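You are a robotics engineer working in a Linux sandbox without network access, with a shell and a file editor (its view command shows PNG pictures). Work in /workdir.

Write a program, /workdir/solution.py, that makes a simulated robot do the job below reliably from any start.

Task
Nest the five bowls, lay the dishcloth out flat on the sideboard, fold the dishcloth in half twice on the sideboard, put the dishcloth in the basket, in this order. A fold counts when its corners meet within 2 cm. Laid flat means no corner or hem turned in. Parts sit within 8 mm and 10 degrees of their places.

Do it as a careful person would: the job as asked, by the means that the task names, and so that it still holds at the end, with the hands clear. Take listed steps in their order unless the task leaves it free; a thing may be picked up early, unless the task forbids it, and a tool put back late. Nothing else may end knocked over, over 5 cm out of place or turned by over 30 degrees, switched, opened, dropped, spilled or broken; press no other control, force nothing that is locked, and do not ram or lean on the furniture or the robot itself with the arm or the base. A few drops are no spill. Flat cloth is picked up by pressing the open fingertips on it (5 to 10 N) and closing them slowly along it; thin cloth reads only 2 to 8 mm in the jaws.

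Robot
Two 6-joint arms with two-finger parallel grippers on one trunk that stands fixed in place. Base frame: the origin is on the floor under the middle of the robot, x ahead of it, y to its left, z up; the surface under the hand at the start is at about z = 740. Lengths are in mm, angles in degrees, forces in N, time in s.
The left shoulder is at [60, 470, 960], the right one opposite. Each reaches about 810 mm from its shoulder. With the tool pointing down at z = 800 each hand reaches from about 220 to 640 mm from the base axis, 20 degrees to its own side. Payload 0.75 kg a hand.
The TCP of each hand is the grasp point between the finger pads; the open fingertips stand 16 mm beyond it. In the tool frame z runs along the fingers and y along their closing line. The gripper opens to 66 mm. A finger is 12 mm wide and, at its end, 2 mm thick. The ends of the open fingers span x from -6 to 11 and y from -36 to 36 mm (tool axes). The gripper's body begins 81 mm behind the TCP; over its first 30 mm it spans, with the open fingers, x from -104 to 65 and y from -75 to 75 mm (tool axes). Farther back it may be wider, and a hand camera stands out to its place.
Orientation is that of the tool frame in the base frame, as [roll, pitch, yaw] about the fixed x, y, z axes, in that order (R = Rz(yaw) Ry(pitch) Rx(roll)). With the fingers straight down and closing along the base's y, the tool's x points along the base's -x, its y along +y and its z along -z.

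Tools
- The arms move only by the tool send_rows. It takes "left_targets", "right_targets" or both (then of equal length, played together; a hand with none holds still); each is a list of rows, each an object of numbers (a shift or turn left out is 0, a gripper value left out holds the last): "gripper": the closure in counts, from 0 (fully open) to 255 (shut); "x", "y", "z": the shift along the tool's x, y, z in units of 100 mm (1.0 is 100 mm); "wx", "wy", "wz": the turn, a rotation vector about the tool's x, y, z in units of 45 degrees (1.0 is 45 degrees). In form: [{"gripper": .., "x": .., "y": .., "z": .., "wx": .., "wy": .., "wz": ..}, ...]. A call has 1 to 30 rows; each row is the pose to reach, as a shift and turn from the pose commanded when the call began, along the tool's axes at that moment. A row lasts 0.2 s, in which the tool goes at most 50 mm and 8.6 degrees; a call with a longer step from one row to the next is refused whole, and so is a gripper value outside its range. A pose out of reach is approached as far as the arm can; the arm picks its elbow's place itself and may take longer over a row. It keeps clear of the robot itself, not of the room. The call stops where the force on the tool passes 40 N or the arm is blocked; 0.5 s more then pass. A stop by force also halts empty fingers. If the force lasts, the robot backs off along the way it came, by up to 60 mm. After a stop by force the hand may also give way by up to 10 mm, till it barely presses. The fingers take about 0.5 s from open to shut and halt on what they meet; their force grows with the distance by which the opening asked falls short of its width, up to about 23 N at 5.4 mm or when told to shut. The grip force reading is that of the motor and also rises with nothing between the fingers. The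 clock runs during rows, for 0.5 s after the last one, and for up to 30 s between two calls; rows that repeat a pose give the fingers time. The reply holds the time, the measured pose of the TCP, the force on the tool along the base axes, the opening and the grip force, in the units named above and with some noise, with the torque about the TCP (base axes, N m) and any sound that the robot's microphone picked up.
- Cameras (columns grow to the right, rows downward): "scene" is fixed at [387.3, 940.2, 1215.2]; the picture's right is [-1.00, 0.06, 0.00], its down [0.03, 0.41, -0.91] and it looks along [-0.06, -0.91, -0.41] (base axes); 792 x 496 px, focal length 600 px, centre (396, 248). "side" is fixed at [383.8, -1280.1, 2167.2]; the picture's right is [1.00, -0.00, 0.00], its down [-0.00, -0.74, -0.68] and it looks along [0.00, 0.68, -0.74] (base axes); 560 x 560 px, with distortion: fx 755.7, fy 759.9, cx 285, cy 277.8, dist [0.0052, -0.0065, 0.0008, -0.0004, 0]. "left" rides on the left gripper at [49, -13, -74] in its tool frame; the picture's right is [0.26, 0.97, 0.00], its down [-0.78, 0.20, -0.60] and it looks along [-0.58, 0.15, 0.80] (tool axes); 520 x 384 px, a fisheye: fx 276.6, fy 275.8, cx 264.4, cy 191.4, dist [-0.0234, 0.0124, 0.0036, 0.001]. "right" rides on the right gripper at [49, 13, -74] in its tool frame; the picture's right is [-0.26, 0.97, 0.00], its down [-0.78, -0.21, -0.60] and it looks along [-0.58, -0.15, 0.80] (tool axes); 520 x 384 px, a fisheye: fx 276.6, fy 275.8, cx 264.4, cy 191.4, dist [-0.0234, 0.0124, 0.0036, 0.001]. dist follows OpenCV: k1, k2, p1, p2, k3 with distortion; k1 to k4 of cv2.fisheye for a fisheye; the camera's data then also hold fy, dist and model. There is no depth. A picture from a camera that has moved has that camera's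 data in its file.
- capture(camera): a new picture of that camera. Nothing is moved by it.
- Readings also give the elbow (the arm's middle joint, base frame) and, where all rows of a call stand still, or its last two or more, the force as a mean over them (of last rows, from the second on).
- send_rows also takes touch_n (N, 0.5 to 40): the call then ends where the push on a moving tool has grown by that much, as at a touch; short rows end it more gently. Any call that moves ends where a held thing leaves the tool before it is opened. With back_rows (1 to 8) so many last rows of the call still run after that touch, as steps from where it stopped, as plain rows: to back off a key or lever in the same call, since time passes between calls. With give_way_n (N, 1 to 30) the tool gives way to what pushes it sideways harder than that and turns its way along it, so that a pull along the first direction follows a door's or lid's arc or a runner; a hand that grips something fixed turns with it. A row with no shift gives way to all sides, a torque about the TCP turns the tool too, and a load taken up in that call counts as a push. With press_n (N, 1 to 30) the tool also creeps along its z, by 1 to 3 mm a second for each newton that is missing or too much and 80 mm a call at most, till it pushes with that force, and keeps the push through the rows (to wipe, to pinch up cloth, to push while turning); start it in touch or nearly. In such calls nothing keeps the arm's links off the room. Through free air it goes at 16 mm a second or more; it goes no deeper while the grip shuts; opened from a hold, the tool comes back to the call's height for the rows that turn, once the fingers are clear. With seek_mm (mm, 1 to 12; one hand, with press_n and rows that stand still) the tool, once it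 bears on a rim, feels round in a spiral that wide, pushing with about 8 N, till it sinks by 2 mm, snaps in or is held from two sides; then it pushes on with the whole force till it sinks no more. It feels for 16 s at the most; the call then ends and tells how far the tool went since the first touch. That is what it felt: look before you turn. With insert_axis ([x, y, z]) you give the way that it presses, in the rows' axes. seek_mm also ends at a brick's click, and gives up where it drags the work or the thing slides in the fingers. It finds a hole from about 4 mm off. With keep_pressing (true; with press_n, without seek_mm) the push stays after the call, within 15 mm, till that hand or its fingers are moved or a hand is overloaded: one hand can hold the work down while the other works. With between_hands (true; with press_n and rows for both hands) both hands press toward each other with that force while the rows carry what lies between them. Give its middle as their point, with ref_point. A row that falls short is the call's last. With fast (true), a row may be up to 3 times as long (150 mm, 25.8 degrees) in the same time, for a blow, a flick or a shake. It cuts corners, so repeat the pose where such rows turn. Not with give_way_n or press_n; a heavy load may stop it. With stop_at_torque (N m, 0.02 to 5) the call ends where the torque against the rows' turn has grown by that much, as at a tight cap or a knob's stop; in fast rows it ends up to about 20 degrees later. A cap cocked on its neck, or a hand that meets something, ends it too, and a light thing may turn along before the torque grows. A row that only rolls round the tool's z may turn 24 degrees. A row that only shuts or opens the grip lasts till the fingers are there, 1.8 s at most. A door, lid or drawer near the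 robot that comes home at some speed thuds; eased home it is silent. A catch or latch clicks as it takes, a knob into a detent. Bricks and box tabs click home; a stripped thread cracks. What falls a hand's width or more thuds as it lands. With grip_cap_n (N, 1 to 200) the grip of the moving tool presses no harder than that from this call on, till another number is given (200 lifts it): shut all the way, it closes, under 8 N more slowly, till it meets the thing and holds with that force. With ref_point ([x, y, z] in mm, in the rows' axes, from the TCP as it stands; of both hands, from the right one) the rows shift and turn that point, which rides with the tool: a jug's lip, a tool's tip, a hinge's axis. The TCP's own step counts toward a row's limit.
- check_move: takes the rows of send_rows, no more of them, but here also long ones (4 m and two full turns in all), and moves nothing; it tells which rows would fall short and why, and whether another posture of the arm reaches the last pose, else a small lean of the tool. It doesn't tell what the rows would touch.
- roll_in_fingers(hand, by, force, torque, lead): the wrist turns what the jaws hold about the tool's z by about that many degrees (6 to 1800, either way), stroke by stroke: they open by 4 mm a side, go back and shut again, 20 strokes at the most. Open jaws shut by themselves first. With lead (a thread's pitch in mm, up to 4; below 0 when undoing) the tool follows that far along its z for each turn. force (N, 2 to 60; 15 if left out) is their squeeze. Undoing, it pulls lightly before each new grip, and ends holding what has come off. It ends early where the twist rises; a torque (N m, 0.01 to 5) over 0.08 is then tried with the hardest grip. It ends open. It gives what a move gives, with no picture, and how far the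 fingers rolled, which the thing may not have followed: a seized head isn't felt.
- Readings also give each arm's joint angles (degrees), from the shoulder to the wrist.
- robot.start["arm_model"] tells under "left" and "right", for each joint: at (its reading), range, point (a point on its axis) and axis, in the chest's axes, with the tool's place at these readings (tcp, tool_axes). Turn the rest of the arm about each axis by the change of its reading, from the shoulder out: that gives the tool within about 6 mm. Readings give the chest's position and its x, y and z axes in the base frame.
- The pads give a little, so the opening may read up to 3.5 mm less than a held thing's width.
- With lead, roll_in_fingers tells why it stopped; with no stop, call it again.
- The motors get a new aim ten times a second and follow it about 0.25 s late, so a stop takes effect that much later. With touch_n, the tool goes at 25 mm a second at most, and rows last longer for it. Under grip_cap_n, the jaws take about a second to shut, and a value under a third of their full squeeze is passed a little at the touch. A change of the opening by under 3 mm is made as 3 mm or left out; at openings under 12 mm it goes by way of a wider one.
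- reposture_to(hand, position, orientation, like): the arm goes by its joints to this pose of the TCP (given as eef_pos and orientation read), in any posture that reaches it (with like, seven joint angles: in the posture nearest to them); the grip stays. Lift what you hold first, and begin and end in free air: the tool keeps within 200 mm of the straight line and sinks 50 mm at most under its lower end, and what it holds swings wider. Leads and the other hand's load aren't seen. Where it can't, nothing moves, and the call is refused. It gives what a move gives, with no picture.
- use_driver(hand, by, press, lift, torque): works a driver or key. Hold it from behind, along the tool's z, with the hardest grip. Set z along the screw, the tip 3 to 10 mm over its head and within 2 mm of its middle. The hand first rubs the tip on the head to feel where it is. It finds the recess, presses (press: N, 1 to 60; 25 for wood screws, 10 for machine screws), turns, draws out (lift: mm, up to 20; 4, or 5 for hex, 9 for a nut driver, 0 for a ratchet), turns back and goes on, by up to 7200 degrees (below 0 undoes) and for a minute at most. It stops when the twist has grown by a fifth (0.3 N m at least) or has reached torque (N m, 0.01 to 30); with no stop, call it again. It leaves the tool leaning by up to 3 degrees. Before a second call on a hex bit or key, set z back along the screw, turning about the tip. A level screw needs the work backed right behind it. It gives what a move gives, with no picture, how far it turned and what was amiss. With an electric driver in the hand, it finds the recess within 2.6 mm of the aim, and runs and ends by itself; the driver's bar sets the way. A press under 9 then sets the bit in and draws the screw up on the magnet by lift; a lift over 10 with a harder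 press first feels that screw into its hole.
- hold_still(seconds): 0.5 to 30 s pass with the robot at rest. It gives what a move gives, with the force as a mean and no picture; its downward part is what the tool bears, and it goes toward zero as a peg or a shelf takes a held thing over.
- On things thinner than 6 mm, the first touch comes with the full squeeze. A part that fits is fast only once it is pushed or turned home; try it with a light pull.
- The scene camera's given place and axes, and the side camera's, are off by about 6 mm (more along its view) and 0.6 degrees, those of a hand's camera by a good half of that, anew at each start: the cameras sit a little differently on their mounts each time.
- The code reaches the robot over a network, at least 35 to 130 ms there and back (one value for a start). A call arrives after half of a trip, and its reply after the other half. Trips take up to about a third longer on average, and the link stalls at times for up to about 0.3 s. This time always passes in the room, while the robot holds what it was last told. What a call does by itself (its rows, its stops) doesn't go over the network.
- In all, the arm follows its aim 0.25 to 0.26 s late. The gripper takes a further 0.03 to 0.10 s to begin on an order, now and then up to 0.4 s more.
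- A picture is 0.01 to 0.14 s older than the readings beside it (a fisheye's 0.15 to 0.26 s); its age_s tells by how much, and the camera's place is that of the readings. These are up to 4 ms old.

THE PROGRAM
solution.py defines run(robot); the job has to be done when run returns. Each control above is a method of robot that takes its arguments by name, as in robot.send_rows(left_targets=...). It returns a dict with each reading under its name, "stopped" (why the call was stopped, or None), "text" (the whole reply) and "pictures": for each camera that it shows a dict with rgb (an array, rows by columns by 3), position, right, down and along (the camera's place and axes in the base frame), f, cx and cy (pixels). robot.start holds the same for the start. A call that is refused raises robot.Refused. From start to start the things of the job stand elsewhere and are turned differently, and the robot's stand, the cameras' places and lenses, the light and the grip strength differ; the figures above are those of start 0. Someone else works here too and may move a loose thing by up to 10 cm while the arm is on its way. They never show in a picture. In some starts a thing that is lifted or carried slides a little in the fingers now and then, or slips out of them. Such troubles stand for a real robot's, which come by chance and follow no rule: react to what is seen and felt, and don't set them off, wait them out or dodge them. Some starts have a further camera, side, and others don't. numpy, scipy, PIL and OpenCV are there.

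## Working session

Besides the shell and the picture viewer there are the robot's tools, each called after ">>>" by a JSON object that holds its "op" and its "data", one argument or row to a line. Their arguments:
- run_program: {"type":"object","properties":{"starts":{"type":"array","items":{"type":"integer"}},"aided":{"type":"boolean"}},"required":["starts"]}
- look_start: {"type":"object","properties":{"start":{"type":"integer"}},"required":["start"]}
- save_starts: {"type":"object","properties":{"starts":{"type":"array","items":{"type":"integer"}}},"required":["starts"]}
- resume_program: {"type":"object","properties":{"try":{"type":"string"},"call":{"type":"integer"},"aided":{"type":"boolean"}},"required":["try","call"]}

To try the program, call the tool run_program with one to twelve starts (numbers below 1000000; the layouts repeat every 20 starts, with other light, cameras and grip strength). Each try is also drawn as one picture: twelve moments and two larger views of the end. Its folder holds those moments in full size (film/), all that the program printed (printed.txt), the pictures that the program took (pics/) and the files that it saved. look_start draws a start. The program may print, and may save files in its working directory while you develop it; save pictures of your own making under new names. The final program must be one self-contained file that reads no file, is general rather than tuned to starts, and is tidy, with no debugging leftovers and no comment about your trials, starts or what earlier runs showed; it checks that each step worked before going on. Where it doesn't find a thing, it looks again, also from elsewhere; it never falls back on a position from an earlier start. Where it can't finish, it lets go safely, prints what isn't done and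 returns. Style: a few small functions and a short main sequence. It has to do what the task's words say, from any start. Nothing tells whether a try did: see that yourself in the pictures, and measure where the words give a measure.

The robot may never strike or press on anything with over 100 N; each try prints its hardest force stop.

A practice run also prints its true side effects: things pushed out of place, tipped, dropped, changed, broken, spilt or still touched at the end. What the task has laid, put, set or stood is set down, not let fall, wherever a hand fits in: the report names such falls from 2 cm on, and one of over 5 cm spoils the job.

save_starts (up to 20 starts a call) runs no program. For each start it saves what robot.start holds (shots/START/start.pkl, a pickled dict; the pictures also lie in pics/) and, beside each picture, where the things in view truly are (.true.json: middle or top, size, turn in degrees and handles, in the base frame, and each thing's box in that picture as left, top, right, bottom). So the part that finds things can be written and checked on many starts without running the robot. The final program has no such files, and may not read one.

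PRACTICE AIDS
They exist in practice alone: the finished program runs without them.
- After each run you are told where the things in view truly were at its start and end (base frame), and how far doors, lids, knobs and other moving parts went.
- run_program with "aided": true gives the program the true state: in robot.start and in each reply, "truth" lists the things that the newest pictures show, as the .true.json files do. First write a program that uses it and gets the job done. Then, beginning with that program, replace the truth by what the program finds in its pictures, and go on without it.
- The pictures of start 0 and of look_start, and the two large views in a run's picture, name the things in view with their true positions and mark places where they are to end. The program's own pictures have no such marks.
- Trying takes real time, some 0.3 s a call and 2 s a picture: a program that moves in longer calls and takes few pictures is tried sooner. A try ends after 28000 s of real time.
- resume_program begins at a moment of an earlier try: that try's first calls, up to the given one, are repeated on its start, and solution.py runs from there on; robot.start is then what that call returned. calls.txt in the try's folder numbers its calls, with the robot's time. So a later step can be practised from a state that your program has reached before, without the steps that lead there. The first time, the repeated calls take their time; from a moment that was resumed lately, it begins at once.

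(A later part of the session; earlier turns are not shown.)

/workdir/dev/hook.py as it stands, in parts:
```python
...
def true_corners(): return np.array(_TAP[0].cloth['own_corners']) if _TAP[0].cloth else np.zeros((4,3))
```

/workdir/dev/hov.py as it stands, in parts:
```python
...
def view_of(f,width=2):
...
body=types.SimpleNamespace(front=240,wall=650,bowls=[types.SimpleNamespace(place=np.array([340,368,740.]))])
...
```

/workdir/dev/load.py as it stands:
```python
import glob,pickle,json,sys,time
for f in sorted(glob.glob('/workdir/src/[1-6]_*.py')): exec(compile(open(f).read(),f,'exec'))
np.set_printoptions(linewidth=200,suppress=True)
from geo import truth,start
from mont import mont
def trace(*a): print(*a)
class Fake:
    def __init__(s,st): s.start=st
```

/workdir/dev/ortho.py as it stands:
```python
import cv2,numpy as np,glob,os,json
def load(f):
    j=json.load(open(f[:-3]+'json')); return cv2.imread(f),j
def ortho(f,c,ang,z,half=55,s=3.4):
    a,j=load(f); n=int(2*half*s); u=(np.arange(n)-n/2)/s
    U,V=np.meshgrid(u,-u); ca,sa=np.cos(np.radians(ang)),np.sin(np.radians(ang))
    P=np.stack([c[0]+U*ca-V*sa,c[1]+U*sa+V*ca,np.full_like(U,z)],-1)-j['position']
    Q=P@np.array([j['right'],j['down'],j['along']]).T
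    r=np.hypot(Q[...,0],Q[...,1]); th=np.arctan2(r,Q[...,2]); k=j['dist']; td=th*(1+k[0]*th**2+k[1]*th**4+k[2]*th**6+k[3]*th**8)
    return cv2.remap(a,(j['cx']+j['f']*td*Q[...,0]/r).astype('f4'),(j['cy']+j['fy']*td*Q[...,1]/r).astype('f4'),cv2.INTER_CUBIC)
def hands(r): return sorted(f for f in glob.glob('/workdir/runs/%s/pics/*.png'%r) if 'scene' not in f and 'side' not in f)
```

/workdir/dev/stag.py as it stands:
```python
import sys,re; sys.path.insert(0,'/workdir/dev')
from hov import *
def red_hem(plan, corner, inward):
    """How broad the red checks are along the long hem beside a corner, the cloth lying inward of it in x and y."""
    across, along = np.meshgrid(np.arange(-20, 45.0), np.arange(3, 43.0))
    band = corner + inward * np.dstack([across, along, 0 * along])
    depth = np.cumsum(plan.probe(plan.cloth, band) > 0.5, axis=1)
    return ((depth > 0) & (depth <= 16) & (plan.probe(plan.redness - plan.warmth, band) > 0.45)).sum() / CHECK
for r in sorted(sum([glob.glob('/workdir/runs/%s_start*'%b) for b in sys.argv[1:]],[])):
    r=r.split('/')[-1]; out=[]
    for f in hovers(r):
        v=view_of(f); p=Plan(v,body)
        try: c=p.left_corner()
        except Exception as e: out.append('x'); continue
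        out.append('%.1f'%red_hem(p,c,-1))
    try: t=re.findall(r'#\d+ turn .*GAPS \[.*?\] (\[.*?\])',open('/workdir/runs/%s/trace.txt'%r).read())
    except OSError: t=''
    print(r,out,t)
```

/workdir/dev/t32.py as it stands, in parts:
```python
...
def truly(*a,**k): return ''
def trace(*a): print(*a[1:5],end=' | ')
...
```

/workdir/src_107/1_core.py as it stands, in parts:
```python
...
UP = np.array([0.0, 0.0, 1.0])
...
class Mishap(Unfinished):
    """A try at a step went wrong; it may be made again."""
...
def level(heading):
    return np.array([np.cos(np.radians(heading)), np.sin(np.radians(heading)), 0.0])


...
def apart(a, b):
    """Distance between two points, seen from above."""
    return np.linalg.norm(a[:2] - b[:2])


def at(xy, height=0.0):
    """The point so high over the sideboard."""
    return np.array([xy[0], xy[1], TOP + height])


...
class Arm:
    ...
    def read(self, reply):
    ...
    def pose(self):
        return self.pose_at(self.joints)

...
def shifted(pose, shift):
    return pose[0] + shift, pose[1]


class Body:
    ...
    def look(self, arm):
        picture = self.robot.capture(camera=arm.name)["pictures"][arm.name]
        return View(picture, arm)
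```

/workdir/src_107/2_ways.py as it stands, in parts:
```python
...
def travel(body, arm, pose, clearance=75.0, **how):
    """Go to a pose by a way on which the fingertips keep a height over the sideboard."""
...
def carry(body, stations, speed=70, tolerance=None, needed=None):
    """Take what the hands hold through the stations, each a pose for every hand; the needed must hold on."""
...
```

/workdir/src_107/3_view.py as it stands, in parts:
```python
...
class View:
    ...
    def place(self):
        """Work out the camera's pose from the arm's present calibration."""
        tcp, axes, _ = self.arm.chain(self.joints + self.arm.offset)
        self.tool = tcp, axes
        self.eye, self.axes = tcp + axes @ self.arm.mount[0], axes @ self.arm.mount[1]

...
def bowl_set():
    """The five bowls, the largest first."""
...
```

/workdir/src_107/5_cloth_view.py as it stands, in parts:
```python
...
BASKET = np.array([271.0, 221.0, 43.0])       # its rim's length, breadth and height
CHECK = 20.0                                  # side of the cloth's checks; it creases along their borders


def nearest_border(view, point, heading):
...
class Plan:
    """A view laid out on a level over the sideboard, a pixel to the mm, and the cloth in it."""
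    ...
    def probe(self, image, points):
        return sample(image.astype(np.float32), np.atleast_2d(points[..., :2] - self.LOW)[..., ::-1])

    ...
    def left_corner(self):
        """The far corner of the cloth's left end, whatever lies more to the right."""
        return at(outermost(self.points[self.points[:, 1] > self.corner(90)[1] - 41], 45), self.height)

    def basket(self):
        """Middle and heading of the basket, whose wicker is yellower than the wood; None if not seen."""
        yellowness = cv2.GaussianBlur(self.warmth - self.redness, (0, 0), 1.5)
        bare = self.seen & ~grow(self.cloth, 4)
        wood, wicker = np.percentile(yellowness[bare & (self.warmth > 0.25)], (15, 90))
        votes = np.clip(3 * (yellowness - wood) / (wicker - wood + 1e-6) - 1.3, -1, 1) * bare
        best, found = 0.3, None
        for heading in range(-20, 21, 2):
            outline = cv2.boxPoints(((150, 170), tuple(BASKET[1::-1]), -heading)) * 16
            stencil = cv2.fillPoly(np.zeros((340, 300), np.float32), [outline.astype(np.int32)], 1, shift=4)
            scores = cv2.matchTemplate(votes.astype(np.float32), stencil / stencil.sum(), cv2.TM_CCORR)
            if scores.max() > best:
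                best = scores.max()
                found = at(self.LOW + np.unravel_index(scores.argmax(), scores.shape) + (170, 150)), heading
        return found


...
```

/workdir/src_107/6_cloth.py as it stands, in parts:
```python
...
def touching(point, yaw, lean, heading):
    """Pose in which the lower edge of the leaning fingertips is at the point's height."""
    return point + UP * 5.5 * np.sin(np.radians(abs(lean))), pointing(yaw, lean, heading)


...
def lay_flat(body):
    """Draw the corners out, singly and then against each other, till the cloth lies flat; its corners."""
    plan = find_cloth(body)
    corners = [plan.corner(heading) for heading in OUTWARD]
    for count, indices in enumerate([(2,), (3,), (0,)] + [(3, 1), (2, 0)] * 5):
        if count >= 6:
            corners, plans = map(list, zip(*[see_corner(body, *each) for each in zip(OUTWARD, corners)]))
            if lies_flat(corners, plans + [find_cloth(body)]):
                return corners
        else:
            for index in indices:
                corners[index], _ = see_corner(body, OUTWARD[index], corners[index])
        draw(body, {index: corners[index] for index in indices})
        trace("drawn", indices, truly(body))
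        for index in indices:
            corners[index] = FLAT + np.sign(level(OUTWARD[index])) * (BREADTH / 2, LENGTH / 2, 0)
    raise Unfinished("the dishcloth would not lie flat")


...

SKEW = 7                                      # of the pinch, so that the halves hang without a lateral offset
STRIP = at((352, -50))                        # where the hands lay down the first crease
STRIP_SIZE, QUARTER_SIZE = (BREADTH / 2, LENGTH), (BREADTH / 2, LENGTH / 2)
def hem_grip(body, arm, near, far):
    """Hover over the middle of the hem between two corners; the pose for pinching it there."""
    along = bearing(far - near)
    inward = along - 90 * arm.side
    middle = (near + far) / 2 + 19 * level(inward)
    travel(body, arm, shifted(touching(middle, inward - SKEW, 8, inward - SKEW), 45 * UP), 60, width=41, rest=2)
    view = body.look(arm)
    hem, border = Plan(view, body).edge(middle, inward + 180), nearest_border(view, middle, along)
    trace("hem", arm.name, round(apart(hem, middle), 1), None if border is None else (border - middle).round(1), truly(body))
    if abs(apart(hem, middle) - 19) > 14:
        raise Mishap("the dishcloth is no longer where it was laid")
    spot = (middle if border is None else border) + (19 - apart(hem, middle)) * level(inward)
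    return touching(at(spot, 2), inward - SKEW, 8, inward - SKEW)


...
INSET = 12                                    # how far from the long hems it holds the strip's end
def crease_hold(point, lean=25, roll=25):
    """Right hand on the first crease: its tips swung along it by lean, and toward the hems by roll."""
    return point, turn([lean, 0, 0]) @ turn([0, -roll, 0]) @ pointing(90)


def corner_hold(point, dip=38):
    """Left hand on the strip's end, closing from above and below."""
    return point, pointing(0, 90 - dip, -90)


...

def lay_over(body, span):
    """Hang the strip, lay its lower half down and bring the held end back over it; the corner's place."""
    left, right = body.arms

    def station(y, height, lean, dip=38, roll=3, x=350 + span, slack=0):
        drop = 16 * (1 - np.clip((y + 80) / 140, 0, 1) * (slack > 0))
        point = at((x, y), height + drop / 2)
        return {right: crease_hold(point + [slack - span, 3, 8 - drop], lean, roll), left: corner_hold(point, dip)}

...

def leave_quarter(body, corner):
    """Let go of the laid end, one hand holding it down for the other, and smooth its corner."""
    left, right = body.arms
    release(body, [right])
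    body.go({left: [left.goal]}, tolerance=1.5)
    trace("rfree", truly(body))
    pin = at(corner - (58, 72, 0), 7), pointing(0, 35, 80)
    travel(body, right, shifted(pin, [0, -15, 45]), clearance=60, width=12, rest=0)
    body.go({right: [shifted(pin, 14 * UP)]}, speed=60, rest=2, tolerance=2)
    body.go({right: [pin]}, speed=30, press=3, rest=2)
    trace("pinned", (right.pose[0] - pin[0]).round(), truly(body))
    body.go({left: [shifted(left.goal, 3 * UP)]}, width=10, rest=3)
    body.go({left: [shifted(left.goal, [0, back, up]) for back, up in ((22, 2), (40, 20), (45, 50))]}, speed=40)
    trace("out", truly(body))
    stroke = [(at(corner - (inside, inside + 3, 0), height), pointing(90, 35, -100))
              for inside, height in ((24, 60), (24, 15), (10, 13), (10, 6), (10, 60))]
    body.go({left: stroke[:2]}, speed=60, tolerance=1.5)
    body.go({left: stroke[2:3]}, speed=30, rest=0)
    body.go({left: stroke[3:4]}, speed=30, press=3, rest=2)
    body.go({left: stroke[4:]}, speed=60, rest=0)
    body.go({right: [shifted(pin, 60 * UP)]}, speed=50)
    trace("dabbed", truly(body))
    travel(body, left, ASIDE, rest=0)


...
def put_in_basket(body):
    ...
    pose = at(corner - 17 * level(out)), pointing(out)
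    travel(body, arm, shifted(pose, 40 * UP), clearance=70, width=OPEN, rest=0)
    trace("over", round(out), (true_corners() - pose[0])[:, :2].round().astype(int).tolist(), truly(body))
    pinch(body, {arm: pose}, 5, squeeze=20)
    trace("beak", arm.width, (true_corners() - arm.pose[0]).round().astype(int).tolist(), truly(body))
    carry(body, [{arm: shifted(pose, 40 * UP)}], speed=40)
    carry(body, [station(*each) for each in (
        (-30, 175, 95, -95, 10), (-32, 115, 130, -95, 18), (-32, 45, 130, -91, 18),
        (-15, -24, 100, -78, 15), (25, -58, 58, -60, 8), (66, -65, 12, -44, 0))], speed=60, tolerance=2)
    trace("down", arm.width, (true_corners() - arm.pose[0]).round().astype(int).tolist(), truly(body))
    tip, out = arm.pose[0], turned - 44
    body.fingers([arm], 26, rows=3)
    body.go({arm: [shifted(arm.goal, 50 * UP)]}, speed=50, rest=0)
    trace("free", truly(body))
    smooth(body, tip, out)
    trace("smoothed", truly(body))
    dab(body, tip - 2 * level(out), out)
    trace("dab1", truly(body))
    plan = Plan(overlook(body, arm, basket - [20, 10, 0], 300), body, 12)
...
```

```bash
cd /workdir; sed -n '/^class Body/,/^    def [a-z]/p' src/1_core.py; head -20 src/1_core.py; python3 - <<'E'
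p='src/5_cloth_view.py'; s=open(p).read()
s=s.replace('''    def basket(self):
''','''    def hem_red(self, corner, inward):
        """How broad the red checks show along the long hem at a corner; the cloth lies inward in x and y."""
        across, along = np.meshgrid(np.arange(-20, 45.0), np.arange(2 * CHECK) + 3)
        band = corner + inward * np.dstack([across, along, 0 * along])
        depth = np.cumsum(self.probe(self.cloth, band) > 0.5, axis=1)
        red = self.probe(self.redness - self.warmth, band) > 0.45
        return (red & (depth > 0) & (depth <= HEM)).sum() / CHECK

    def basket(self):
''')
s=s.replace('''it creases along their borders
''','''it creases along their borders
HEM = 16                                      # breadth of the band along a hem whose colour is looked at
''')
open(p,'w').write(s)
p='src/6_cloth.py'; s=open(p).read()
s=s.replace('''                return corners
''','''                body.near_hem_red = HEM * (plans[1].hem_red(corners[1], 1) > HEM / 2)
                return corners
''')
s=s.replace('''SKEW = 7                                      # of the pinch, so that the halves hang without a lateral offset
''','''SKEW = {"left": 16, "right": 9}               # of the pinches: the far half needs a lead to go round the second fold
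''')
s=s.replace('''    inward = along - 90 * arm.side
    middle = (near + far) / 2 + 19 * level(inward)
    travel(body, arm, shifted(touching(middle, inward - SKEW, 8, inward - SKEW), 45 * UP), 60, width=41, rest=2)
''','''    inward = along - 90 * arm.side
    middle, yaw = (near + far) / 2 + 19 * level(inward), inward - SKEW[arm.name]
    travel(body, arm, shifted(touching(middle, yaw, 8, yaw), 45 * UP), 60, width=41, rest=2)
''')
s=s.replace("return touching(at(spot, 2), inward - SKEW, 8, inward - SKEW)","return touching(at(spot, 2), yaw, 8, yaw)")
a=s.index('def lay_over('); b=s.index('def leave_quarter(')
s=s[:a]+'''def end_hold(body, span, y, height, lean, dip=38, roll=3, x=None, slack=0):
    """Poses of both hands that hold the strip's end between them, the left one at x, y and a height."""
    drop = 16 * (1 - np.clip((y + 80) / 140, 0, 1) * (slack > 0))
    point = at((x or 350 + span, y), height + drop / 2)
    return {body.right: crease_hold(point + [slack - span, 3, 8 - drop], lean, roll),
            body.left: corner_hold(point, dip)}


def see_base(body, station):
    """Hover over the lower half's corners; their place, and how far the bottom one sticks out."""
    x = 482
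    for _ in range(3):
        carry(body, [station(50, 60, 32, 42, 6, x, 7)], speed=60, tolerance=1.5, needed=[body.left])
        plan = Plan(body.look(body.left), body)
        base = plan.left_corner()
        trace("hover", x, base.round(), (true_corners()[[1, 2]] - base)[:, :2].round().tolist(), truly(body))
        if x > base[0] + 4:
            break
        x = min(base[0] + 16, 520)
    if apart(base, at((475, 100))) > 65:
        raise Mishap("the lower half of the dishcloth did not land where it should")
    return base, min(abs(plan.hem_red(base, -1) - body.near_hem_red), HEM)


def lay_over(body, span):
    """Hang the strip, lay its lower half down evenly and bring the held end back over it; the corner's place."""
    station = partial(end_hold, body, span)
    up = [station(118, 210, 70, 44), station(135, 290, 85, 50), station(200, 336, 95, 56)]
    down = [station(*each) for each in ((135, 316, 95, 56), (65, 296, 95, 52), (25, 270, 92, 48),
                                        (-18, 235, 90, 44), (-56, 195, 85, 42), (-80, 139, 80))]
    back = [station(*each, slack=4) for each in (
        (-42, 132, 68, 38, 0), (0, 112, 52, 38, -3), (32, 86, 38, 40, 0, 478))]
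    for allowed in (7, 11, HEM):
        carry(body, up, speed=80)
        trace("hang", truly(body))
        carry(body, down)
        trace("turn", body.left.pose[0].round(), truly(body))
        carry(body, back, speed=60, needed=[body.left])
        base, stagger = see_base(body, station)
        if stagger <= allowed or not body.right.holding:
            break
        up = (up[-1:] + down + back)[::-1]
    corner = base - [stagger / 2, 0, 0]
    x, y, _ = corner - [INSET + 1, 26, 0]
    carry(body, [station(y - 5, 32, 26, 38, 12, x, 7)], speed=50, tolerance=1.5, needed=[body.left])
    carry(body, [station(y, 14, 25, 38, 15, x, 7)], speed=40, tolerance=1.5, needed=[body.left])
    trace("low", body.left.pose[0].round(), truly(body))
    return corner


'''+s[b:]
s=s.replace("(-15, -24, 100, -78, 15), (25, -58, 58, -60, 8), (66, -65, 12, -44, 0))]","(-13, -22, 100, -80, 15), (29, -54, 58, -66, 8), (66, -66, 12, -58, 0))]")
s=s.replace("tip, out = arm.pose[0], turned - 44","tip, out = arm.pose[0], turned - 53")
open(p,'w').write(s)
E
cat > dev/stag2.py <<'E'
import sys,re; sys.path.insert(0,'/workdir/dev')
from hov import *
for r in sorted(sum([glob.glob('/workdir/runs/%s_start*'%b) for b in sys.argv[1:]],[])):
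    r=r.split('/')[-1]; fs=O.hands(r); out=None
    for f in fs:
        if 'right' not in f: continue
        j=json.load(open(f[:-3]+'json')); e=np.array(j['position']); a=np.array(j['along']); q=e+a*(740-e[2])/a[2]
        if apart(q,np.array([280,-175,0]))<70 and 150<e[2]-740<300: out=f
    if out:
        p=Plan(view_of(out,66),body); c=p.corner(-135); print(r,out[-13:],c.round(),round(p.hem_red(c,1),1))
E
python3 dev/stag2.py 105 107
```

```text
class Body:
    """Both arms, the link to the robot and what is known of the sideboard."""

    def __init__(self, robot):
        self.robot = robot
        self.left, self.right = Arm("left", robot.start), Arm("right", robot.start)
        self.arms = (self.left, self.right)
        self.front = self.wall = None         # x of the top's front and back edges
        self.bowls = bowl_set()
        self.slipped = False                  # whether the last call ended as something left the fingers

    def send(self, commands, grip=None, **options):
"""Nest five bowls, spread a dishcloth, fold it in half twice and lay it in the basket.

Lengths are in mm and angles in degrees, in the robot's base frame. The arms' readings are
off by several degrees, so they are first calibrated against what the hand cameras see.
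"""
import cv2
import numpy as np
from scipy.spatial.transform import Rotation

TOP = 740.0                                   # height of the sideboard's top
UP = np.array([0.0, 0.0, 1.0])
OPEN = 66.0                                   # widest opening of the fingers
TIP = np.array([3.5, 0.0, 16.0])              # middle of the fingertips, tool frame
HAND = np.array([(x, side * y, z) for side in (-1, 1) for x, y, z in [   # the hand's outermost points
    (-106, 24, -92), (-106, 24, -140), (-37, 75, -65), (37, 75, -65), (-37, 75, -105), (37, 75, -105),
    (67, 28, -70), (-32, 55, -45), (32, 55, -45), (-40, 40, -210), (40, 40, -210)]], float)


class Unfinished(Exception):
    """A step of the job could not be done."""
105_start226 257_right.png [ 266. -159.  743.] 0.0
```

```bash
cd /workdir; python3 - <<'E'
p='src/1_core.py'; s=open(p).read()
s=s.replace('import cv2\n','from functools import partial\n\nimport cv2\n',1)
s=s.replace('''        self.bowls = bowl_set()
''','''        self.bowls = bowl_set()
        self.near_hem_red = None              # how broad red checks show along the spread cloth's near hem
''')
open(p,'w').write(s)
E
sed -i 's/if apart(q,np.array(\[280,-175,0\]))<70 and 150<e\[2\]-740<300: out=f/if q[0]<330 and -260<q[1]<-100 and 150<e[2]-740<330: out=f/' dev/stag2.py; python3 dev/stag2.py 105 107; python3 dev/final.py
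```

```text
unused def run
undefined {'partial'}
1520 lines; long: []
```

```bash
cd /workdir; head -12 solution.py; cat > dev/stag2.py <<'E'
import sys,re; sys.path.insert(0,'/workdir/dev')
from hov import *
for r in sorted(sum([glob.glob('/workdir/runs/%s_start*'%b) for b in sys.argv[1:]],[])):
    r=r.split('/')[-1]; fs=O.hands(r); out=None
    for f in fs:
        if 'right' not in f: continue
        j=json.load(open(f[:-3]+'json')); e=np.array(j['position']); a=np.array(j['along']); q=e+a*(740-e[2])/a[2]
        if r.endswith('253') and f>fs[-22] and 0: print(f[-13:],e.round(),q.round())
        if q[0]<345 and -270<q[1]<-90 and 150<e[2]-740<340: out=f
        if e[2]<880 and e[1]<-200 and out: break
    if out:
        p=Plan(view_of(out,66),body); c=p.corner(-135); print(r,out[-13:],c.round(),round(p.hem_red(c,1),1))
E
python3 - <<'E'
import sys; sys.path.insert(0,'/workdir/dev')
from hov import *
for f in O.hands('107_start253')[-24:-10]:
    j=json.load(open(f[:-3]+'json')); e=np.array(j['position']); a=np.array(j['along']); q=e+a*(740-e[2])/a[2]; print(f[-13:],e.round(),q.round())
E
```

```text
"""Nest five bowls, spread a dishcloth, fold it in half twice and lay it in the basket.

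Lengths are in mm and angles in degrees, in the robot's base frame. The arms' readings are
off by several degrees, so they are first calibrated against what the hand cameras see.
"""
from functools import partial

import cv2
import numpy as np
from scipy.spatial.transform import Rotation

TOP = 740.0                                   # height of the sideboard's top
239_right.png [ 446. -179.  970.] [ 677. -193.  740.]
/241_left.png [271. 160. 996.] [373. 190. 740.]
/252_left.png [449. 180. 969.] [682. 197. 740.]
254_right.png [ 273. -156. 1000.] [ 373. -184.  740.]
/267_left.png [270. 158. 996.] [373. 189. 740.]
269_right.png [ 273. -158.  998.] [ 369. -188.  740.]
271_right.png [ 446. -179.  967.] [ 670. -197.  740.]
/274_left.png [449. 183. 972.] [691. 202. 740.]
276_right.png [ 298.  -27. 1076.] [543. -73. 740.]
278_right.png [ 408. -209.  871.] [451. -82. 740.]
/280_left.png [420. 220. 875.] [443.  75. 740.]
306_right.png [ 298.  -27. 1078.] [544. -73. 740.]
308_right.png [ 298.  -27. 1078.] [545. -73. 740.]
/311_left.png [373. 105. 938.] [451. 129. 740.]
```

```bash
cd /workdir; sed -i 's/if q\[0\]<345 and -270<q\[1\]<-90 and 150<e\[2\]-740<340: out=f/if 255<e[0]<290 and -190<e[1]<-135 and 975<e[2]<1020: out=f/' dev/stag2.py; python3 dev/stag2.py 105 107 | awk '{printf "%s; ", $0}'; cp solution.py final_108.py; cp -r src src_108
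```

```text
105_start224 242_right.png [ 293. -195.  743.] 0.0; 105_start225 246_right.png [ 277. -187.  743.] 0.0; 105_start226 257_right.png [ 266. -159.  743.] 0.0; 105_start227 236_right.png [ 280. -185.  743.] 0.0; 105_start228 235_right.png [ 287. -180.  743.] 0.0; 105_start230 239_right.png [ 286. -180.  743.] 0.0; 105_start231 256_right.png [ 286. -180.  743.] 0.0; 105_start232 262_right.png [ 292. -182.  743.] 0.0; 105_start233 260_right.png [ 284. -163.  743.] 0.0; 105_start234 280_right.png [ 276. -164.  743.] 0.0; 105_start235 259_right.png [ 285. -164.  743.] 0.0; 107_start243 247_right.png [ 286. -175.  743.] 0.0; 107_start244 234_right.png [ 295. -194.  743.] 0.0; 107_start245 242_right.png [ 283. -183.  743.] 0.0; 107_start247 243_right.png [ 279. -184.  743.] 0.0; 107_start248 259_right.png [ 290. -177.  743.] 0.0; 107_start249 264_right.png [ 285. -169.  743.] 0.0; 107_start250 234_right.png [ 284. -181.  743.] 0.0; 107_start251 250_right.png [ 288. -177.  743.] 0.0; 107_start252 236_right.png [ 293. -188.  743.] 0.0; 107_start253 269_right.png [ 295. -166.  743.] 0.0; 107_start254 239_right.png [ 277. -163.  743.] 0.0; 
```

>>> {"op": "run_program", "data": {
  "starts": [255,256,257,258,259,260,261,262,263,264,265,266]
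}}

```text
start 255: the program ran to its end; ended at 558 s after 380 calls; force stops 0; side effects: none; picture: runs/108_start255/film.png
truly, at the start (base frame, mm): blue prep bowl middle [358.0, 226.0, 765.0], turned -93.0 degrees; green prep bowl middle [552.0, 358.0, 763.0], turned -93.0 degrees; yellow prep bowl middle [417.0, 358.0, 761.0], turned -78.0 degrees; orange prep bowl middle [481.0, 238.0, 759.0], turned -82.0 degrees; red prep bowl middle [537.0, 131.0, 757.0], turned -105.0 degrees; dishcloth middle [417.0, -28.0, 753.0], its own corners [[337.0, 77.0, 741.0], [332.0, -116.0, 741.0], [520.0, -131.0, 751.0], [513.0, 60.0, 741.0]], 40% lying open; sideboard top [448.0, -30.0, 740.0], turned 90.0 degrees; cloth basket top [440.0, -355.0, 744.0], turned -90.0 degrees; basket middle [440.0, -355.0, 762.0], turned -90.0 degrees
truly, at the end (base frame, mm): blue prep bowl middle [359.0, 366.0, 765.0], turned -95.0 degrees; green prep bowl middle [361.0, 366.0, 767.0], turned -90.0 degrees; yellow prep bowl middle [362.0, 370.0, 769.0], turned -80.0 degrees; orange prep bowl middle [362.0, 368.0, 771.0], turned -86.0 degrees; red prep bowl middle [360.0, 365.0, 773.0], turned -163.0 degrees; dishcloth middle [455.0, -340.0, 754.0], its own corners [[518.0, -428.0, 745.0], [519.0, -420.0, 747.0], [509.0, -429.0, 745.0], [512.0, -428.0, 751.0]], 25% lying open; sideboard top [448.0, -30.0, 740.0], turned 90.0 degrees; cloth basket top [440.0, -355.0, 744.0], turned -90.0 degrees; basket middle [440.0, -355.0, 762.0], turned -90.0 degrees

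start 256: the program ran to its end; ended at 475 s after 332 calls; force stops 0; side effects: none; picture: runs/108_start256/film.png
truly, at the start (base frame, mm): blue prep bowl middle [324.0, 319.0, 765.0], turned -90.0 degrees; green prep bowl middle [577.0, 352.0, 763.0], turned -91.0 degrees; yellow prep bowl middle [469.0, 342.0, 761.0], turned -87.0 degrees; orange prep bowl middle [527.0, 145.0, 759.0], turned -78.0 degrees; red prep bowl middle [475.0, 245.0, 757.0], turned -107.0 degrees; dishcloth middle [417.0, -28.0, 753.0], its own corners [[337.0, 77.0, 741.0], [332.0, -116.0, 741.0], [520.0, -131.0, 751.0], [513.0, 60.0, 741.0]], 40% lying open; sideboard top [448.0, -30.0, 740.0], turned 90.0 degrees; cloth basket top [440.0, -355.0, 744.0], turned -90.0 degrees; basket middle [440.0, -355.0, 762.0], turned -90.0 degrees
truly, at the end (base frame, mm): blue prep bowl middle [324.0, 371.0, 765.0], turned -89.0 degrees; green prep bowl middle [323.0, 367.0, 767.0], turned -167.0 degrees; yellow prep bowl middle [322.0, 372.0, 769.0], turned -85.0 degrees; orange prep bowl middle [322.0, 372.0, 771.0], turned -137.0 degrees; red prep bowl middle [322.0, 367.0, 773.0], turned -113.0 degrees; dishcloth middle [405.0, -3.0, 751.0], its own corners [[375.0, 149.0, 741.0], [472.0, -136.0, 741.0], [473.0, -131.0, 742.0], [481.0, 39.0, 741.0]], 35% lying open; sideboard top [448.0, -30.0, 740.0], turned 90.0 degrees; cloth basket top [440.0, -355.0, 744.0], turned -90.0 degrees; basket middle [440.0, -355.0, 762.0], turned -90.0 degrees
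Stopped, as a fold did not come out even. Not done: fold it in half again; put it in the basket.

start 257: the program ran to its end; ended at 572 s after 395 calls; force stops 0; side effects: none; picture: runs/108_start257/film.png
truly, at the start (base frame, mm): blue prep bowl middle [339.0, 253.0, 765.0], turned -93.0 degrees; green prep bowl middle [581.0, 360.0, 763.0], turned -88.0 degrees; yellow prep bowl middle [468.0, 363.0, 761.0], turned -84.0 degrees; orange prep bowl middle [554.0, 143.0, 759.0], turned -82.0 degrees; red prep bowl middle [483.0, 228.0, 757.0], turned -91.0 degrees; dishcloth middle [417.0, -28.0, 753.0], its own corners [[337.0, 77.0, 741.0], [332.0, -116.0, 741.0], [520.0, -131.0, 751.0], [513.0, 60.0, 741.0]], 40% lying open; sideboard top [448.0, -30.0, 740.0], turned 90.0 degrees; cloth basket top [440.0, -355.0, 744.0], turned -90.0 degrees
truly, at the end (base frame, mm): blue prep bowl middle [339.0, 370.0, 765.0], turned -92.0 degrees; green prep bowl middle [341.0, 370.0, 767.0], turned -45.0 degrees; yellow prep bowl middle [340.0, 374.0, 769.0], turned -81.0 degrees; orange prep bowl middle [340.0, 373.0, 771.0], turned -143.0 degrees; red prep bowl middle [338.0, 370.0, 773.0], turned -115.0 degrees; dishcloth middle [451.0, -345.0, 754.0], its own corners [[522.0, -434.0, 745.0], [522.0, -420.0, 746.0], [516.0, -428.0, 745.0], [519.0, -425.0, 750.0]], 23% lying open; sideboard top [448.0, -30.0, 740.0], turned 90.0 degrees; cloth basket top [440.0, -355.0, 744.0], turned -90.0 degrees; basket middle [440.0, -355.0, 762.0], turned -90.0 degrees

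start 258: the program ran to its end; ended at 605 s after 395 calls; force stops 0; side effects: none; picture: runs/108_start258/film.png
truly, at the start (base frame, mm): blue prep bowl middle [361.0, 168.0, 765.0], turned -100.0 degrees; green prep bowl middle [542.0, 361.0, 763.0], turned -95.0 degrees; yellow prep bowl middle [396.0, 384.0, 761.0], turned -90.0 degrees; orange prep bowl middle [585.0, 124.0, 759.0], turned -90.0 degrees; red prep bowl middle [557.0, 233.0, 757.0], turned -62.0 degrees; dishcloth middle [417.0, -28.0, 753.0], its own corners [[337.0, 77.0, 741.0], [332.0, -116.0, 741.0], [520.0, -131.0, 751.0], [513.0, 60.0, 741.0]], 40% lying open; sideboard top [448.0, -30.0, 740.0], turned 90.0 degrees; cloth basket top [440.0, -355.0, 744.0], turned -90.0 degrees; basket middle [440.0, -355.0, 762.0], turned -90.0 degrees
truly, at the end (base frame, mm): blue prep bowl middle [364.0, 364.0, 765.0], turned -102.0 degrees; green prep bowl middle [366.0, 366.0, 767.0], turned -97.0 degrees; yellow prep bowl middle [363.0, 368.0, 769.0], turned -94.0 degrees; orange prep bowl middle [361.0, 367.0, 771.0], turned -72.0 degrees; red prep bowl middle [363.0, 367.0, 773.0], turned -60.0 degrees; dishcloth middle [449.0, -343.0, 752.0], its own corners [[526.0, -425.0, 747.0], [515.0, -425.0, 747.0], [511.0, -425.0, 745.0], [512.0, -424.0, 752.0]], 26% lying open; sideboard top [448.0, -30.0, 740.0], turned 90.0 degrees; cloth basket top [440.0, -355.0, 744.0], turned -90.0 degrees; basket middle [440.0, -355.0, 762.0], turned -90.0 degrees

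start 259: the program ran to its end; ended at 700 s after 466 calls; force stops 0; side effects: none; picture: runs/108_start259/film.png
truly, at the start (base frame, mm): blue prep bowl middle [338.0, 182.0, 765.0], turned -87.0 degrees; green prep bowl middle [546.0, 363.0, 763.0], turned -88.0 degrees; yellow prep bowl middle [428.0, 353.0, 761.0], turned -83.0 degrees; orange prep bowl middle [547.0, 136.0, 759.0], turned -61.0 degrees; red prep bowl middle [499.0, 254.0, 757.0], turned -76.0 degrees; dishcloth middle [417.0, -28.0, 753.0], its own corners [[337.0, 77.0, 741.0], [332.0, -116.0, 741.0], [520.0, -131.0, 751.0], [513.0, 60.0, 741.0]], 40% lying open; sideboard top [448.0, -30.0, 740.0], turned 90.0 degrees; cloth basket top [440.0, -355.0, 744.0], turned -90.0 degrees; basket middle [440.0, -355.0, 762.0], turned -90.0 degrees
truly, at the end (base frame, mm): blue prep bowl middle [340.0, 365.0, 765.0], turned -86.0 degrees; green prep bowl middle [342.0, 366.0, 767.0], turned -71.0 degrees; yellow prep bowl middle [343.0, 370.0, 769.0], turned -79.0 degrees; orange prep bowl middle [342.0, 369.0, 771.0], turned -122.0 degrees; red prep bowl middle [339.0, 366.0, 773.0], turned -95.0 degrees; dishcloth middle [469.0, -339.0, 757.0], its own corners [[538.0, -451.0, 753.0], [517.0, -428.0, 746.0], [337.0, -348.0, 746.0], [515.0, -389.0, 767.0]], 31% lying open; sideboard top [448.0, -30.0, 740.0], turned 90.0 degrees; cloth basket top [440.0, -355.0, 744.0], turned -90.0 degrees; basket middle [440.0, -355.0, 762.0], turned -90.0 degrees
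Stopped, as the dishcloth lies askew in or on the basket. Not done: put it in the basket.

start 260: the program ran to its end; ended at 594 s after 413 calls; force stops 6, the hardest at 72 N; side effects: none; picture: runs/108_start260/film.png
truly, at the start (base frame, mm): blue prep bowl middle [337.0, 271.0, 765.0], turned -92.0 degrees; green prep bowl middle [542.0, 370.0, 763.0], turned -90.0 degrees; yellow prep bowl middle [436.0, 351.0, 761.0], turned -90.0 degrees; orange prep bowl middle [562.0, 136.0, 759.0], turned -85.0 degrees; red prep bowl middle [501.0, 243.0, 757.0], turned -108.0 degrees; dishcloth middle [417.0, -27.0, 753.0], its own corners [[337.0, 77.0, 741.0], [332.0, -116.0, 741.0], [520.0, -131.0, 751.0], [513.0, 61.0, 741.0]], 40% lying open; sideboard top [448.0, -30.0, 740.0], turned 90.0 degrees; cloth basket top [440.0, -355.0, 744.0], turned -90.0 degrees; basket middle [440.0, -355.0, 762.0], turned -90.0 degrees
truly, at the end (base frame, mm): blue prep bowl middle [335.0, 363.0, 765.0], turned -93.0 degrees; green prep bowl middle [337.0, 365.0, 767.0], turned -72.0 degrees; yellow prep bowl middle [338.0, 369.0, 769.0], turned -90.0 degrees; orange prep bowl middle [339.0, 368.0, 771.0], turned -173.0 degrees; red prep bowl middle [336.0, 367.0, 773.0], turned -134.0 degrees; dishcloth middle [464.0, -246.0, 763.0], its own corners [[508.0, -430.0, 750.0], [422.0, -221.0, 743.0], [420.0, -214.0, 741.0], [493.0, -393.0, 745.0]], 31% lying open; sideboard top [448.0, -30.0, 740.0], turned 90.0 degrees; cloth basket top [440.0, -355.0, 744.0], turned -90.0 degrees; basket middle [440.0, -355.0, 762.0], turned -90.0 degrees
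Stopped, as a fold did not come out even. Not done: put it in the basket.

start 261: the program ran to its end; ended at 585 s after 385 calls; force stops 0; side effects: none; picture: runs/108_start261/film.png
truly, at the start (base frame, mm): blue prep bowl middle [338.0, 221.0, 765.0], turned -95.0 degrees; green prep bowl middle [567.0, 344.0, 763.0], turned -90.0 degrees; yellow prep bowl middle [382.0, 354.0, 761.0], turned -108.0 degrees; orange prep bowl middle [533.0, 142.0, 759.0], turned -122.0 degrees; red prep bowl middle [515.0, 241.0, 757.0], turned -86.0 degrees; dishcloth middle [417.0, -27.0, 753.0], its own corners [[337.0, 77.0, 741.0], [332.0, -116.0, 741.0], [520.0, -131.0, 751.0], [513.0, 61.0, 741.0]], 40% lying open; sideboard top [448.0, -30.0, 740.0], turned 90.0 degrees; cloth basket top [440.0, -355.0, 744.0], turned -90.0 degrees; basket middle [440.0, -355.0, 762.0], turned -90.0 degrees
truly, at the end (base frame, mm): blue prep bowl middle [338.0, 369.0, 765.0], turned -95.0 degrees; green prep bowl middle [338.0, 370.0, 767.0], turned -61.0 degrees; yellow prep bowl middle [339.0, 374.0, 769.0], turned -108.0 degrees; orange prep bowl middle [338.0, 373.0, 771.0], turned 178.0 degrees; red prep bowl middle [338.0, 370.0, 773.0], turned -135.0 degrees; dishcloth middle [355.0, -16.0, 748.0], its own corners [[459.0, 103.0, 741.0], [332.0, 32.0, 741.0], [349.0, 19.0, 741.0], [432.0, 6.0, 752.0]], 34% lying open; sideboard top [448.0, -30.0, 740.0], turned 90.0 degrees; cloth basket top [440.0, -355.0, 744.0], turned -90.0 degrees; basket middle [440.0, -355.0, 762.0], turned -90.0 degrees
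Stopped, as a fold did not come out even. Not done: fold it in half again; put it in the basket.

start 262: the program ran to its end; ended at 551 s after 372 calls; force stops 0; side effects: none; picture: runs/108_start262/film.png
truly, at the start (base frame, mm): blue prep bowl middle [338.0, 320.0, 765.0], turned -74.0 degrees; green prep bowl middle [574.0, 368.0, 763.0], turned -90.0 degrees; yellow prep bowl middle [465.0, 355.0, 761.0], turned -100.0 degrees; orange prep bowl middle [436.0, 149.0, 759.0], turned -88.0 degrees; red prep bowl middle [561.0, 210.0, 757.0], turned -98.0 degrees; dishcloth middle [417.0, -27.0, 753.0], its own corners [[337.0, 77.0, 741.0], [332.0, -116.0, 741.0], [520.0, -131.0, 751.0], [513.0, 61.0, 741.0]], 40% lying open; sideboard top [448.0, -30.0, 740.0], turned 90.0 degrees; cloth basket top [440.0, -355.0, 744.0], turned -90.0 degrees; basket middle [440.0, -355.0, 762.0], turned -90.0 degrees
truly, at the end (base frame, mm): blue prep bowl middle [340.0, 369.0, 765.0], turned -74.0 degrees; green prep bowl middle [341.0, 365.0, 767.0], turned -156.0 degrees; yellow prep bowl middle [342.0, 368.0, 769.0], turned -102.0 degrees; orange prep bowl middle [342.0, 367.0, 771.0], turned -86.0 degrees; red prep bowl middle [340.0, 367.0, 773.0], turned 172.0 degrees; dishcloth middle [448.0, -339.0, 752.0], its own corners [[517.0, -424.0, 747.0], [513.0, -426.0, 746.0], [511.0, -426.0, 745.0], [507.0, -421.0, 754.0]], 25% lying open; sideboard top [448.0, -30.0, 740.0], turned 90.0 degrees; cloth basket top [440.0, -355.0, 744.0], turned -90.0 degrees; basket middle [440.0, -355.0, 762.0], turned -90.0 degrees

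start 263: the program ran to its end; ended at 542 s after 367 calls; force stops 0; side effects: none; picture: runs/108_start263/film.png
truly, at the start (base frame, mm): blue prep bowl middle [333.0, 288.0, 765.0], turned -99.0 degrees; green prep bowl middle [557.0, 373.0, 763.0], turned -90.0 degrees; yellow prep bowl middle [449.0, 369.0, 761.0], turned -96.0 degrees; orange prep bowl middle [462.0, 164.0, 759.0], turned -93.0 degrees; red prep bowl middle [545.0, 149.0, 757.0], turned -103.0 degrees; dishcloth middle [417.0, -28.0, 753.0], its own corners [[337.0, 77.0, 741.0], [332.0, -116.0, 741.0], [520.0, -131.0, 751.0], [513.0, 60.0, 741.0]], 40% lying open; sideboard top [448.0, -30.0, 740.0], turned 90.0 degrees; cloth basket top [440.0, -355.0, 744.0], turned -90.0 degrees
truly, at the end (base frame, mm): blue prep bowl middle [334.0, 367.0, 765.0], turned -99.0 degrees; green prep bowl middle [333.0, 369.0, 767.0], turned -62.0 degrees; yellow prep bowl middle [334.0, 373.0, 769.0], turned -100.0 degrees; orange prep bowl middle [337.0, 371.0, 771.0], turned -106.0 degrees; red prep bowl middle [335.0, 371.0, 773.0], turned -168.0 degrees; dishcloth middle [428.0, -13.0, 753.0], its own corners [[402.0, 126.0, 741.0], [481.0, -144.0, 741.0], [480.0, -153.0, 741.0], [410.0, 79.0, 741.0]], 33% lying open; sideboard top [448.0, -30.0, 740.0], turned 90.0 degrees; cloth basket top [440.0, -355.0, 744.0], turned -90.0 degrees; basket middle [440.0, -355.0, 762.0], turned -90.0 degrees
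Stopped, as the corners of the dishcloth do not hang as they should. Not done: fold it in half again; put it in the basket.

start 264: the program ran to its end; ended at 558 s after 365 calls; force stops 0; side effects: none; picture: runs/108_start264/film.png
truly, at the start (base frame, mm): blue prep bowl middle [356.0, 196.0, 765.0], turned -73.0 degrees; green prep bowl middle [559.0, 363.0, 763.0], turned -86.0 degrees; yellow prep bowl middle [376.0, 356.0, 761.0], turned -78.0 degrees; orange prep bowl middle [485.0, 147.0, 759.0], turned -86.0 degrees; red prep bowl middle [547.0, 260.0, 757.0], turned -86.0 degrees; dishcloth middle [417.0, -28.0, 753.0], its own corners [[337.0, 77.0, 741.0], [332.0, -116.0, 741.0], [520.0, -131.0, 751.0], [513.0, 60.0, 741.0]], 40% lying open; sideboard top [448.0, -30.0, 740.0], turned 90.0 degrees; cloth basket top [440.0, -355.0, 744.0], turned -90.0 degrees
truly, at the end (base frame, mm): blue prep bowl middle [358.0, 365.0, 765.0], turned -76.0 degrees; green prep bowl middle [359.0, 363.0, 767.0], turned -88.0 degrees; yellow prep bowl middle [358.0, 367.0, 769.0], turned -82.0 degrees; orange prep bowl middle [357.0, 365.0, 771.0], turned -99.0 degrees; red prep bowl middle [360.0, 367.0, 773.0], turned -89.0 degrees; dishcloth middle [446.0, -347.0, 753.0], its own corners [[525.0, -429.0, 749.0], [520.0, -414.0, 746.0], [520.0, -410.0, 745.0], [503.0, -430.0, 750.0]], 25% lying open; sideboard top [448.0, -30.0, 740.0], turned 90.0 degrees; cloth basket top [440.0, -355.0, 744.0], turned -90.0 degrees; basket middle [440.0, -355.0, 762.0], turned -90.0 degrees

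start 265: the program ran to its end; ended at 611 s after 402 calls; force stops 0; side effects: none; picture: runs/108_start265/film.png
truly, at the start (base frame, mm): blue prep bowl middle [349.0, 220.0, 765.0], turned -79.0 degrees; green prep bowl middle [564.0, 353.0, 763.0], turned -88.0 degrees; yellow prep bowl middle [439.0, 371.0, 761.0], turned -97.0 degrees; orange prep bowl middle [465.0, 184.0, 759.0], turned -82.0 degrees; red prep bowl middle [554.0, 176.0, 757.0], turned -100.0 degrees; dishcloth middle [417.0, -28.0, 753.0], its own corners [[337.0, 77.0, 741.0], [332.0, -116.0, 741.0], [520.0, -131.0, 751.0], [513.0, 60.0, 741.0]], 40% lying open; sideboard top [448.0, -30.0, 740.0], turned 90.0 degrees; cloth basket top [440.0, -355.0, 744.0], turned -90.0 degrees; basket middle [440.0, -355.0, 762.0], turned -90.0 degrees
truly, at the end (base frame, mm): blue prep bowl middle [348.0, 367.0, 765.0], turned -77.0 degrees; green prep bowl middle [350.0, 368.0, 767.0], turned -74.0 degrees; yellow prep bowl middle [350.0, 373.0, 769.0], turned -94.0 degrees; orange prep bowl middle [349.0, 373.0, 771.0], turned -75.0 degrees; red prep bowl middle [348.0, 370.0, 773.0], turned -169.0 degrees; dishcloth middle [453.0, -328.0, 756.0], its own corners [[525.0, -414.0, 747.0], [526.0, -410.0, 747.0], [527.0, -412.0, 745.0], [495.0, -407.0, 756.0]], 23% lying open; sideboard top [448.0, -30.0, 740.0], turned 90.0 degrees; cloth basket top [440.0, -355.0, 744.0], turned -90.0 degrees; basket middle [440.0, -355.0, 762.0], turned -90.0 degrees

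start 266: the program ran to its end; ended at 600 s after 404 calls; force stops 0; side effects: none; picture: runs/108_start266/film.png
truly, at the start (base frame, mm): blue prep bowl middle [333.0, 319.0, 765.0], turned -86.0 degrees; green prep bowl middle [570.0, 343.0, 763.0], turned -83.0 degrees; yellow prep bowl middle [452.0, 373.0, 761.0], turned -89.0 degrees; orange prep bowl middle [452.0, 210.0, 759.0], turned -85.0 degrees; red prep bowl middle [587.0, 139.0, 757.0], turned -119.0 degrees; dishcloth middle [417.0, -28.0, 753.0], its own corners [[337.0, 77.0, 741.0], [332.0, -116.0, 741.0], [520.0, -131.0, 751.0], [513.0, 60.0, 741.0]], 40% lying open; sideboard top [448.0, -30.0, 740.0], turned 90.0 degrees; cloth basket top [440.0, -355.0, 744.0], turned -90.0 degrees; basket middle [440.0, -355.0, 762.0], turned -90.0 degrees
truly, at the end (base frame, mm): blue prep bowl middle [332.0, 369.0, 765.0], turned -86.0 degrees; green prep bowl middle [333.0, 370.0, 767.0], turned -50.0 degrees; yellow prep bowl middle [332.0, 374.0, 769.0], turned -89.0 degrees; orange prep bowl middle [329.0, 374.0, 771.0], turned -85.0 degrees; red prep bowl middle [333.0, 376.0, 773.0], turned -172.0 degrees; dishcloth middle [452.0, -346.0, 752.0], its own corners [[525.0, -427.0, 747.0], [522.0, -425.0, 746.0], [520.0, -426.0, 745.0], [511.0, -429.0, 753.0]], 25% lying open; sideboard top [448.0, -30.0, 740.0], turned 90.0 degrees; cloth basket top [440.0, -355.0, 744.0], turned -90.0 degrees; basket middle [440.0, -355.0, 762.0], turned -90.0 degrees
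```

```bash
cd /workdir; ls; python3 dev/stag.py 108; cat dev/ends.py; cat dev/hov.py
```

```text
__pycache__
dev
final_105.py
final_107.py
final_108.py
old
pics
runs
shots
solution.py
src
src_070
src_088
src_091
src_096
src_098
src_100
src_101
src_103
src_104
src_105
src_106
src_107
src_108
start0
v
108_start255 ['12.2', '0.0', '0.0'] 
108_start256 [] 
108_start257 ['0.0', '0.0'] 
108_start258 ['0.0'] 
108_start259 ['8.4', '1.7'] 
108_start260 ['0.0', '0.0'] 
108_start261 ['0.0'] 
108_start262 ['0.0'] 
108_start263 [] 
108_start264 ['0.0'] 
108_start265 ['1.1', '15.6', '1.4'] 
108_start266 ['17.0', '17.2', '2.8', '3.2'] 
import sys,glob,numpy as np,cv2,os
# contact sheet of the last n hand pictures of a run
r=sys.argv[1]; n=int(sys.argv[2]); skip=int(sys.argv[3]) if len(sys.argv)>3 else 0
fs=sorted(f for f in glob.glob('/workdir/runs/%s/pics/*.png'%r) if 'scene' not in f and 'side' not in f)
fs=fs[-n-skip:len(fs)-skip]
ims=[cv2.putText(cv2.imread(f),os.path.basename(f),(5,20),0,0.6,(0,255,0),2) for f in fs]
while len(ims)%3: ims.append(ims[0]*0)
cv2.imwrite('/workdir/v/%s.jpg'%(sys.argv[4] if len(sys.argv)>4 else 'a'),np.vstack([np.hstack(ims[i:i+3]) for i in range(0,len(ims),3)]))
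import sys,types; sys.path.insert(0,'/workdir/dev')
from load import *
import ortho as O
def view_of(f,width=2):
    j=json.load(open(f[:-3]+'json')); v=View.__new__(View); name='left' if 'left' in f else 'right'
    j['rgb']=cv2.imread(f)[...,::-1].copy(); arm=types.SimpleNamespace(joints=None,width=width)
    v.place=lambda:None; View.__init__(v,j,arm)
    v.eye=np.array(j['position']); v.axes=np.array([j['right'],j['down'],j['along']]).T
    s=1 if name=='left' else -1
    M=np.array([[0.26*s,0.97,0],[-0.78,0.2*s,-0.6],[-0.58,0.15*s,0.8]]).T; u,_,w=np.linalg.svd(M); M=u@w
    R=v.axes@M.T; v.tool=v.eye-R@[49,-13*s,-74],R
    return v
body=types.SimpleNamespace(front=240,wall=650,bowls=[types.SimpleNamespace(place=np.array([340,368,740.]))])
def hovers(r):
    fs=O.hands(r); li=[i for i,f in enumerate(fs) if 'left' in f]; out=[]
    for i in li[::-1]:
        p=json.load(open(fs[i][:-3]+'json'))
        if p['along'][0]>0.4 and p['along'][1]<-0.3 and p['position'][2]<900: out.insert(0,fs[i])
        elif out: break
    return out
if __name__=='__main__':
    ims=[]
    for r in sys.argv[1:]:
        for f in hovers(r):
            v=view_of(f); p=Plan(v,body); c=p.left_corner(); print(r,f[-12:],v.tool[0].round(),c.round())
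            a=O.ortho(f,(480,80),0,743,75,2.5); n=a.shape[0]
            px=lambda q:(int(n/2+(q[0]-480)*2.5),int(n/2-(q[1]-80)*2.5))
            for k in cv2.findContours(p.cloth.astype(np.uint8),cv2.RETR_LIST,cv2.CHAIN_APPROX_NONE)[0]:
                for q in k[:,0,::-1]+p.LOW: cv2.circle(a,px(q),0,(0,255,255),-1)
            cv2.circle(a,px(c),5,(0,255,0),2); ims.append(cv2.putText(a,r[-3:]+' '+f[-12:-9],(5,20),0,0.6,(0,255,0),2))
    while len(ims)%4: ims.append(ims[0]*0)
    cv2.imwrite('/workdir/v/a.jpg',np.vstack([np.hstack(ims[i:i+4]) for i in range(0,len(ims),4)]))
```

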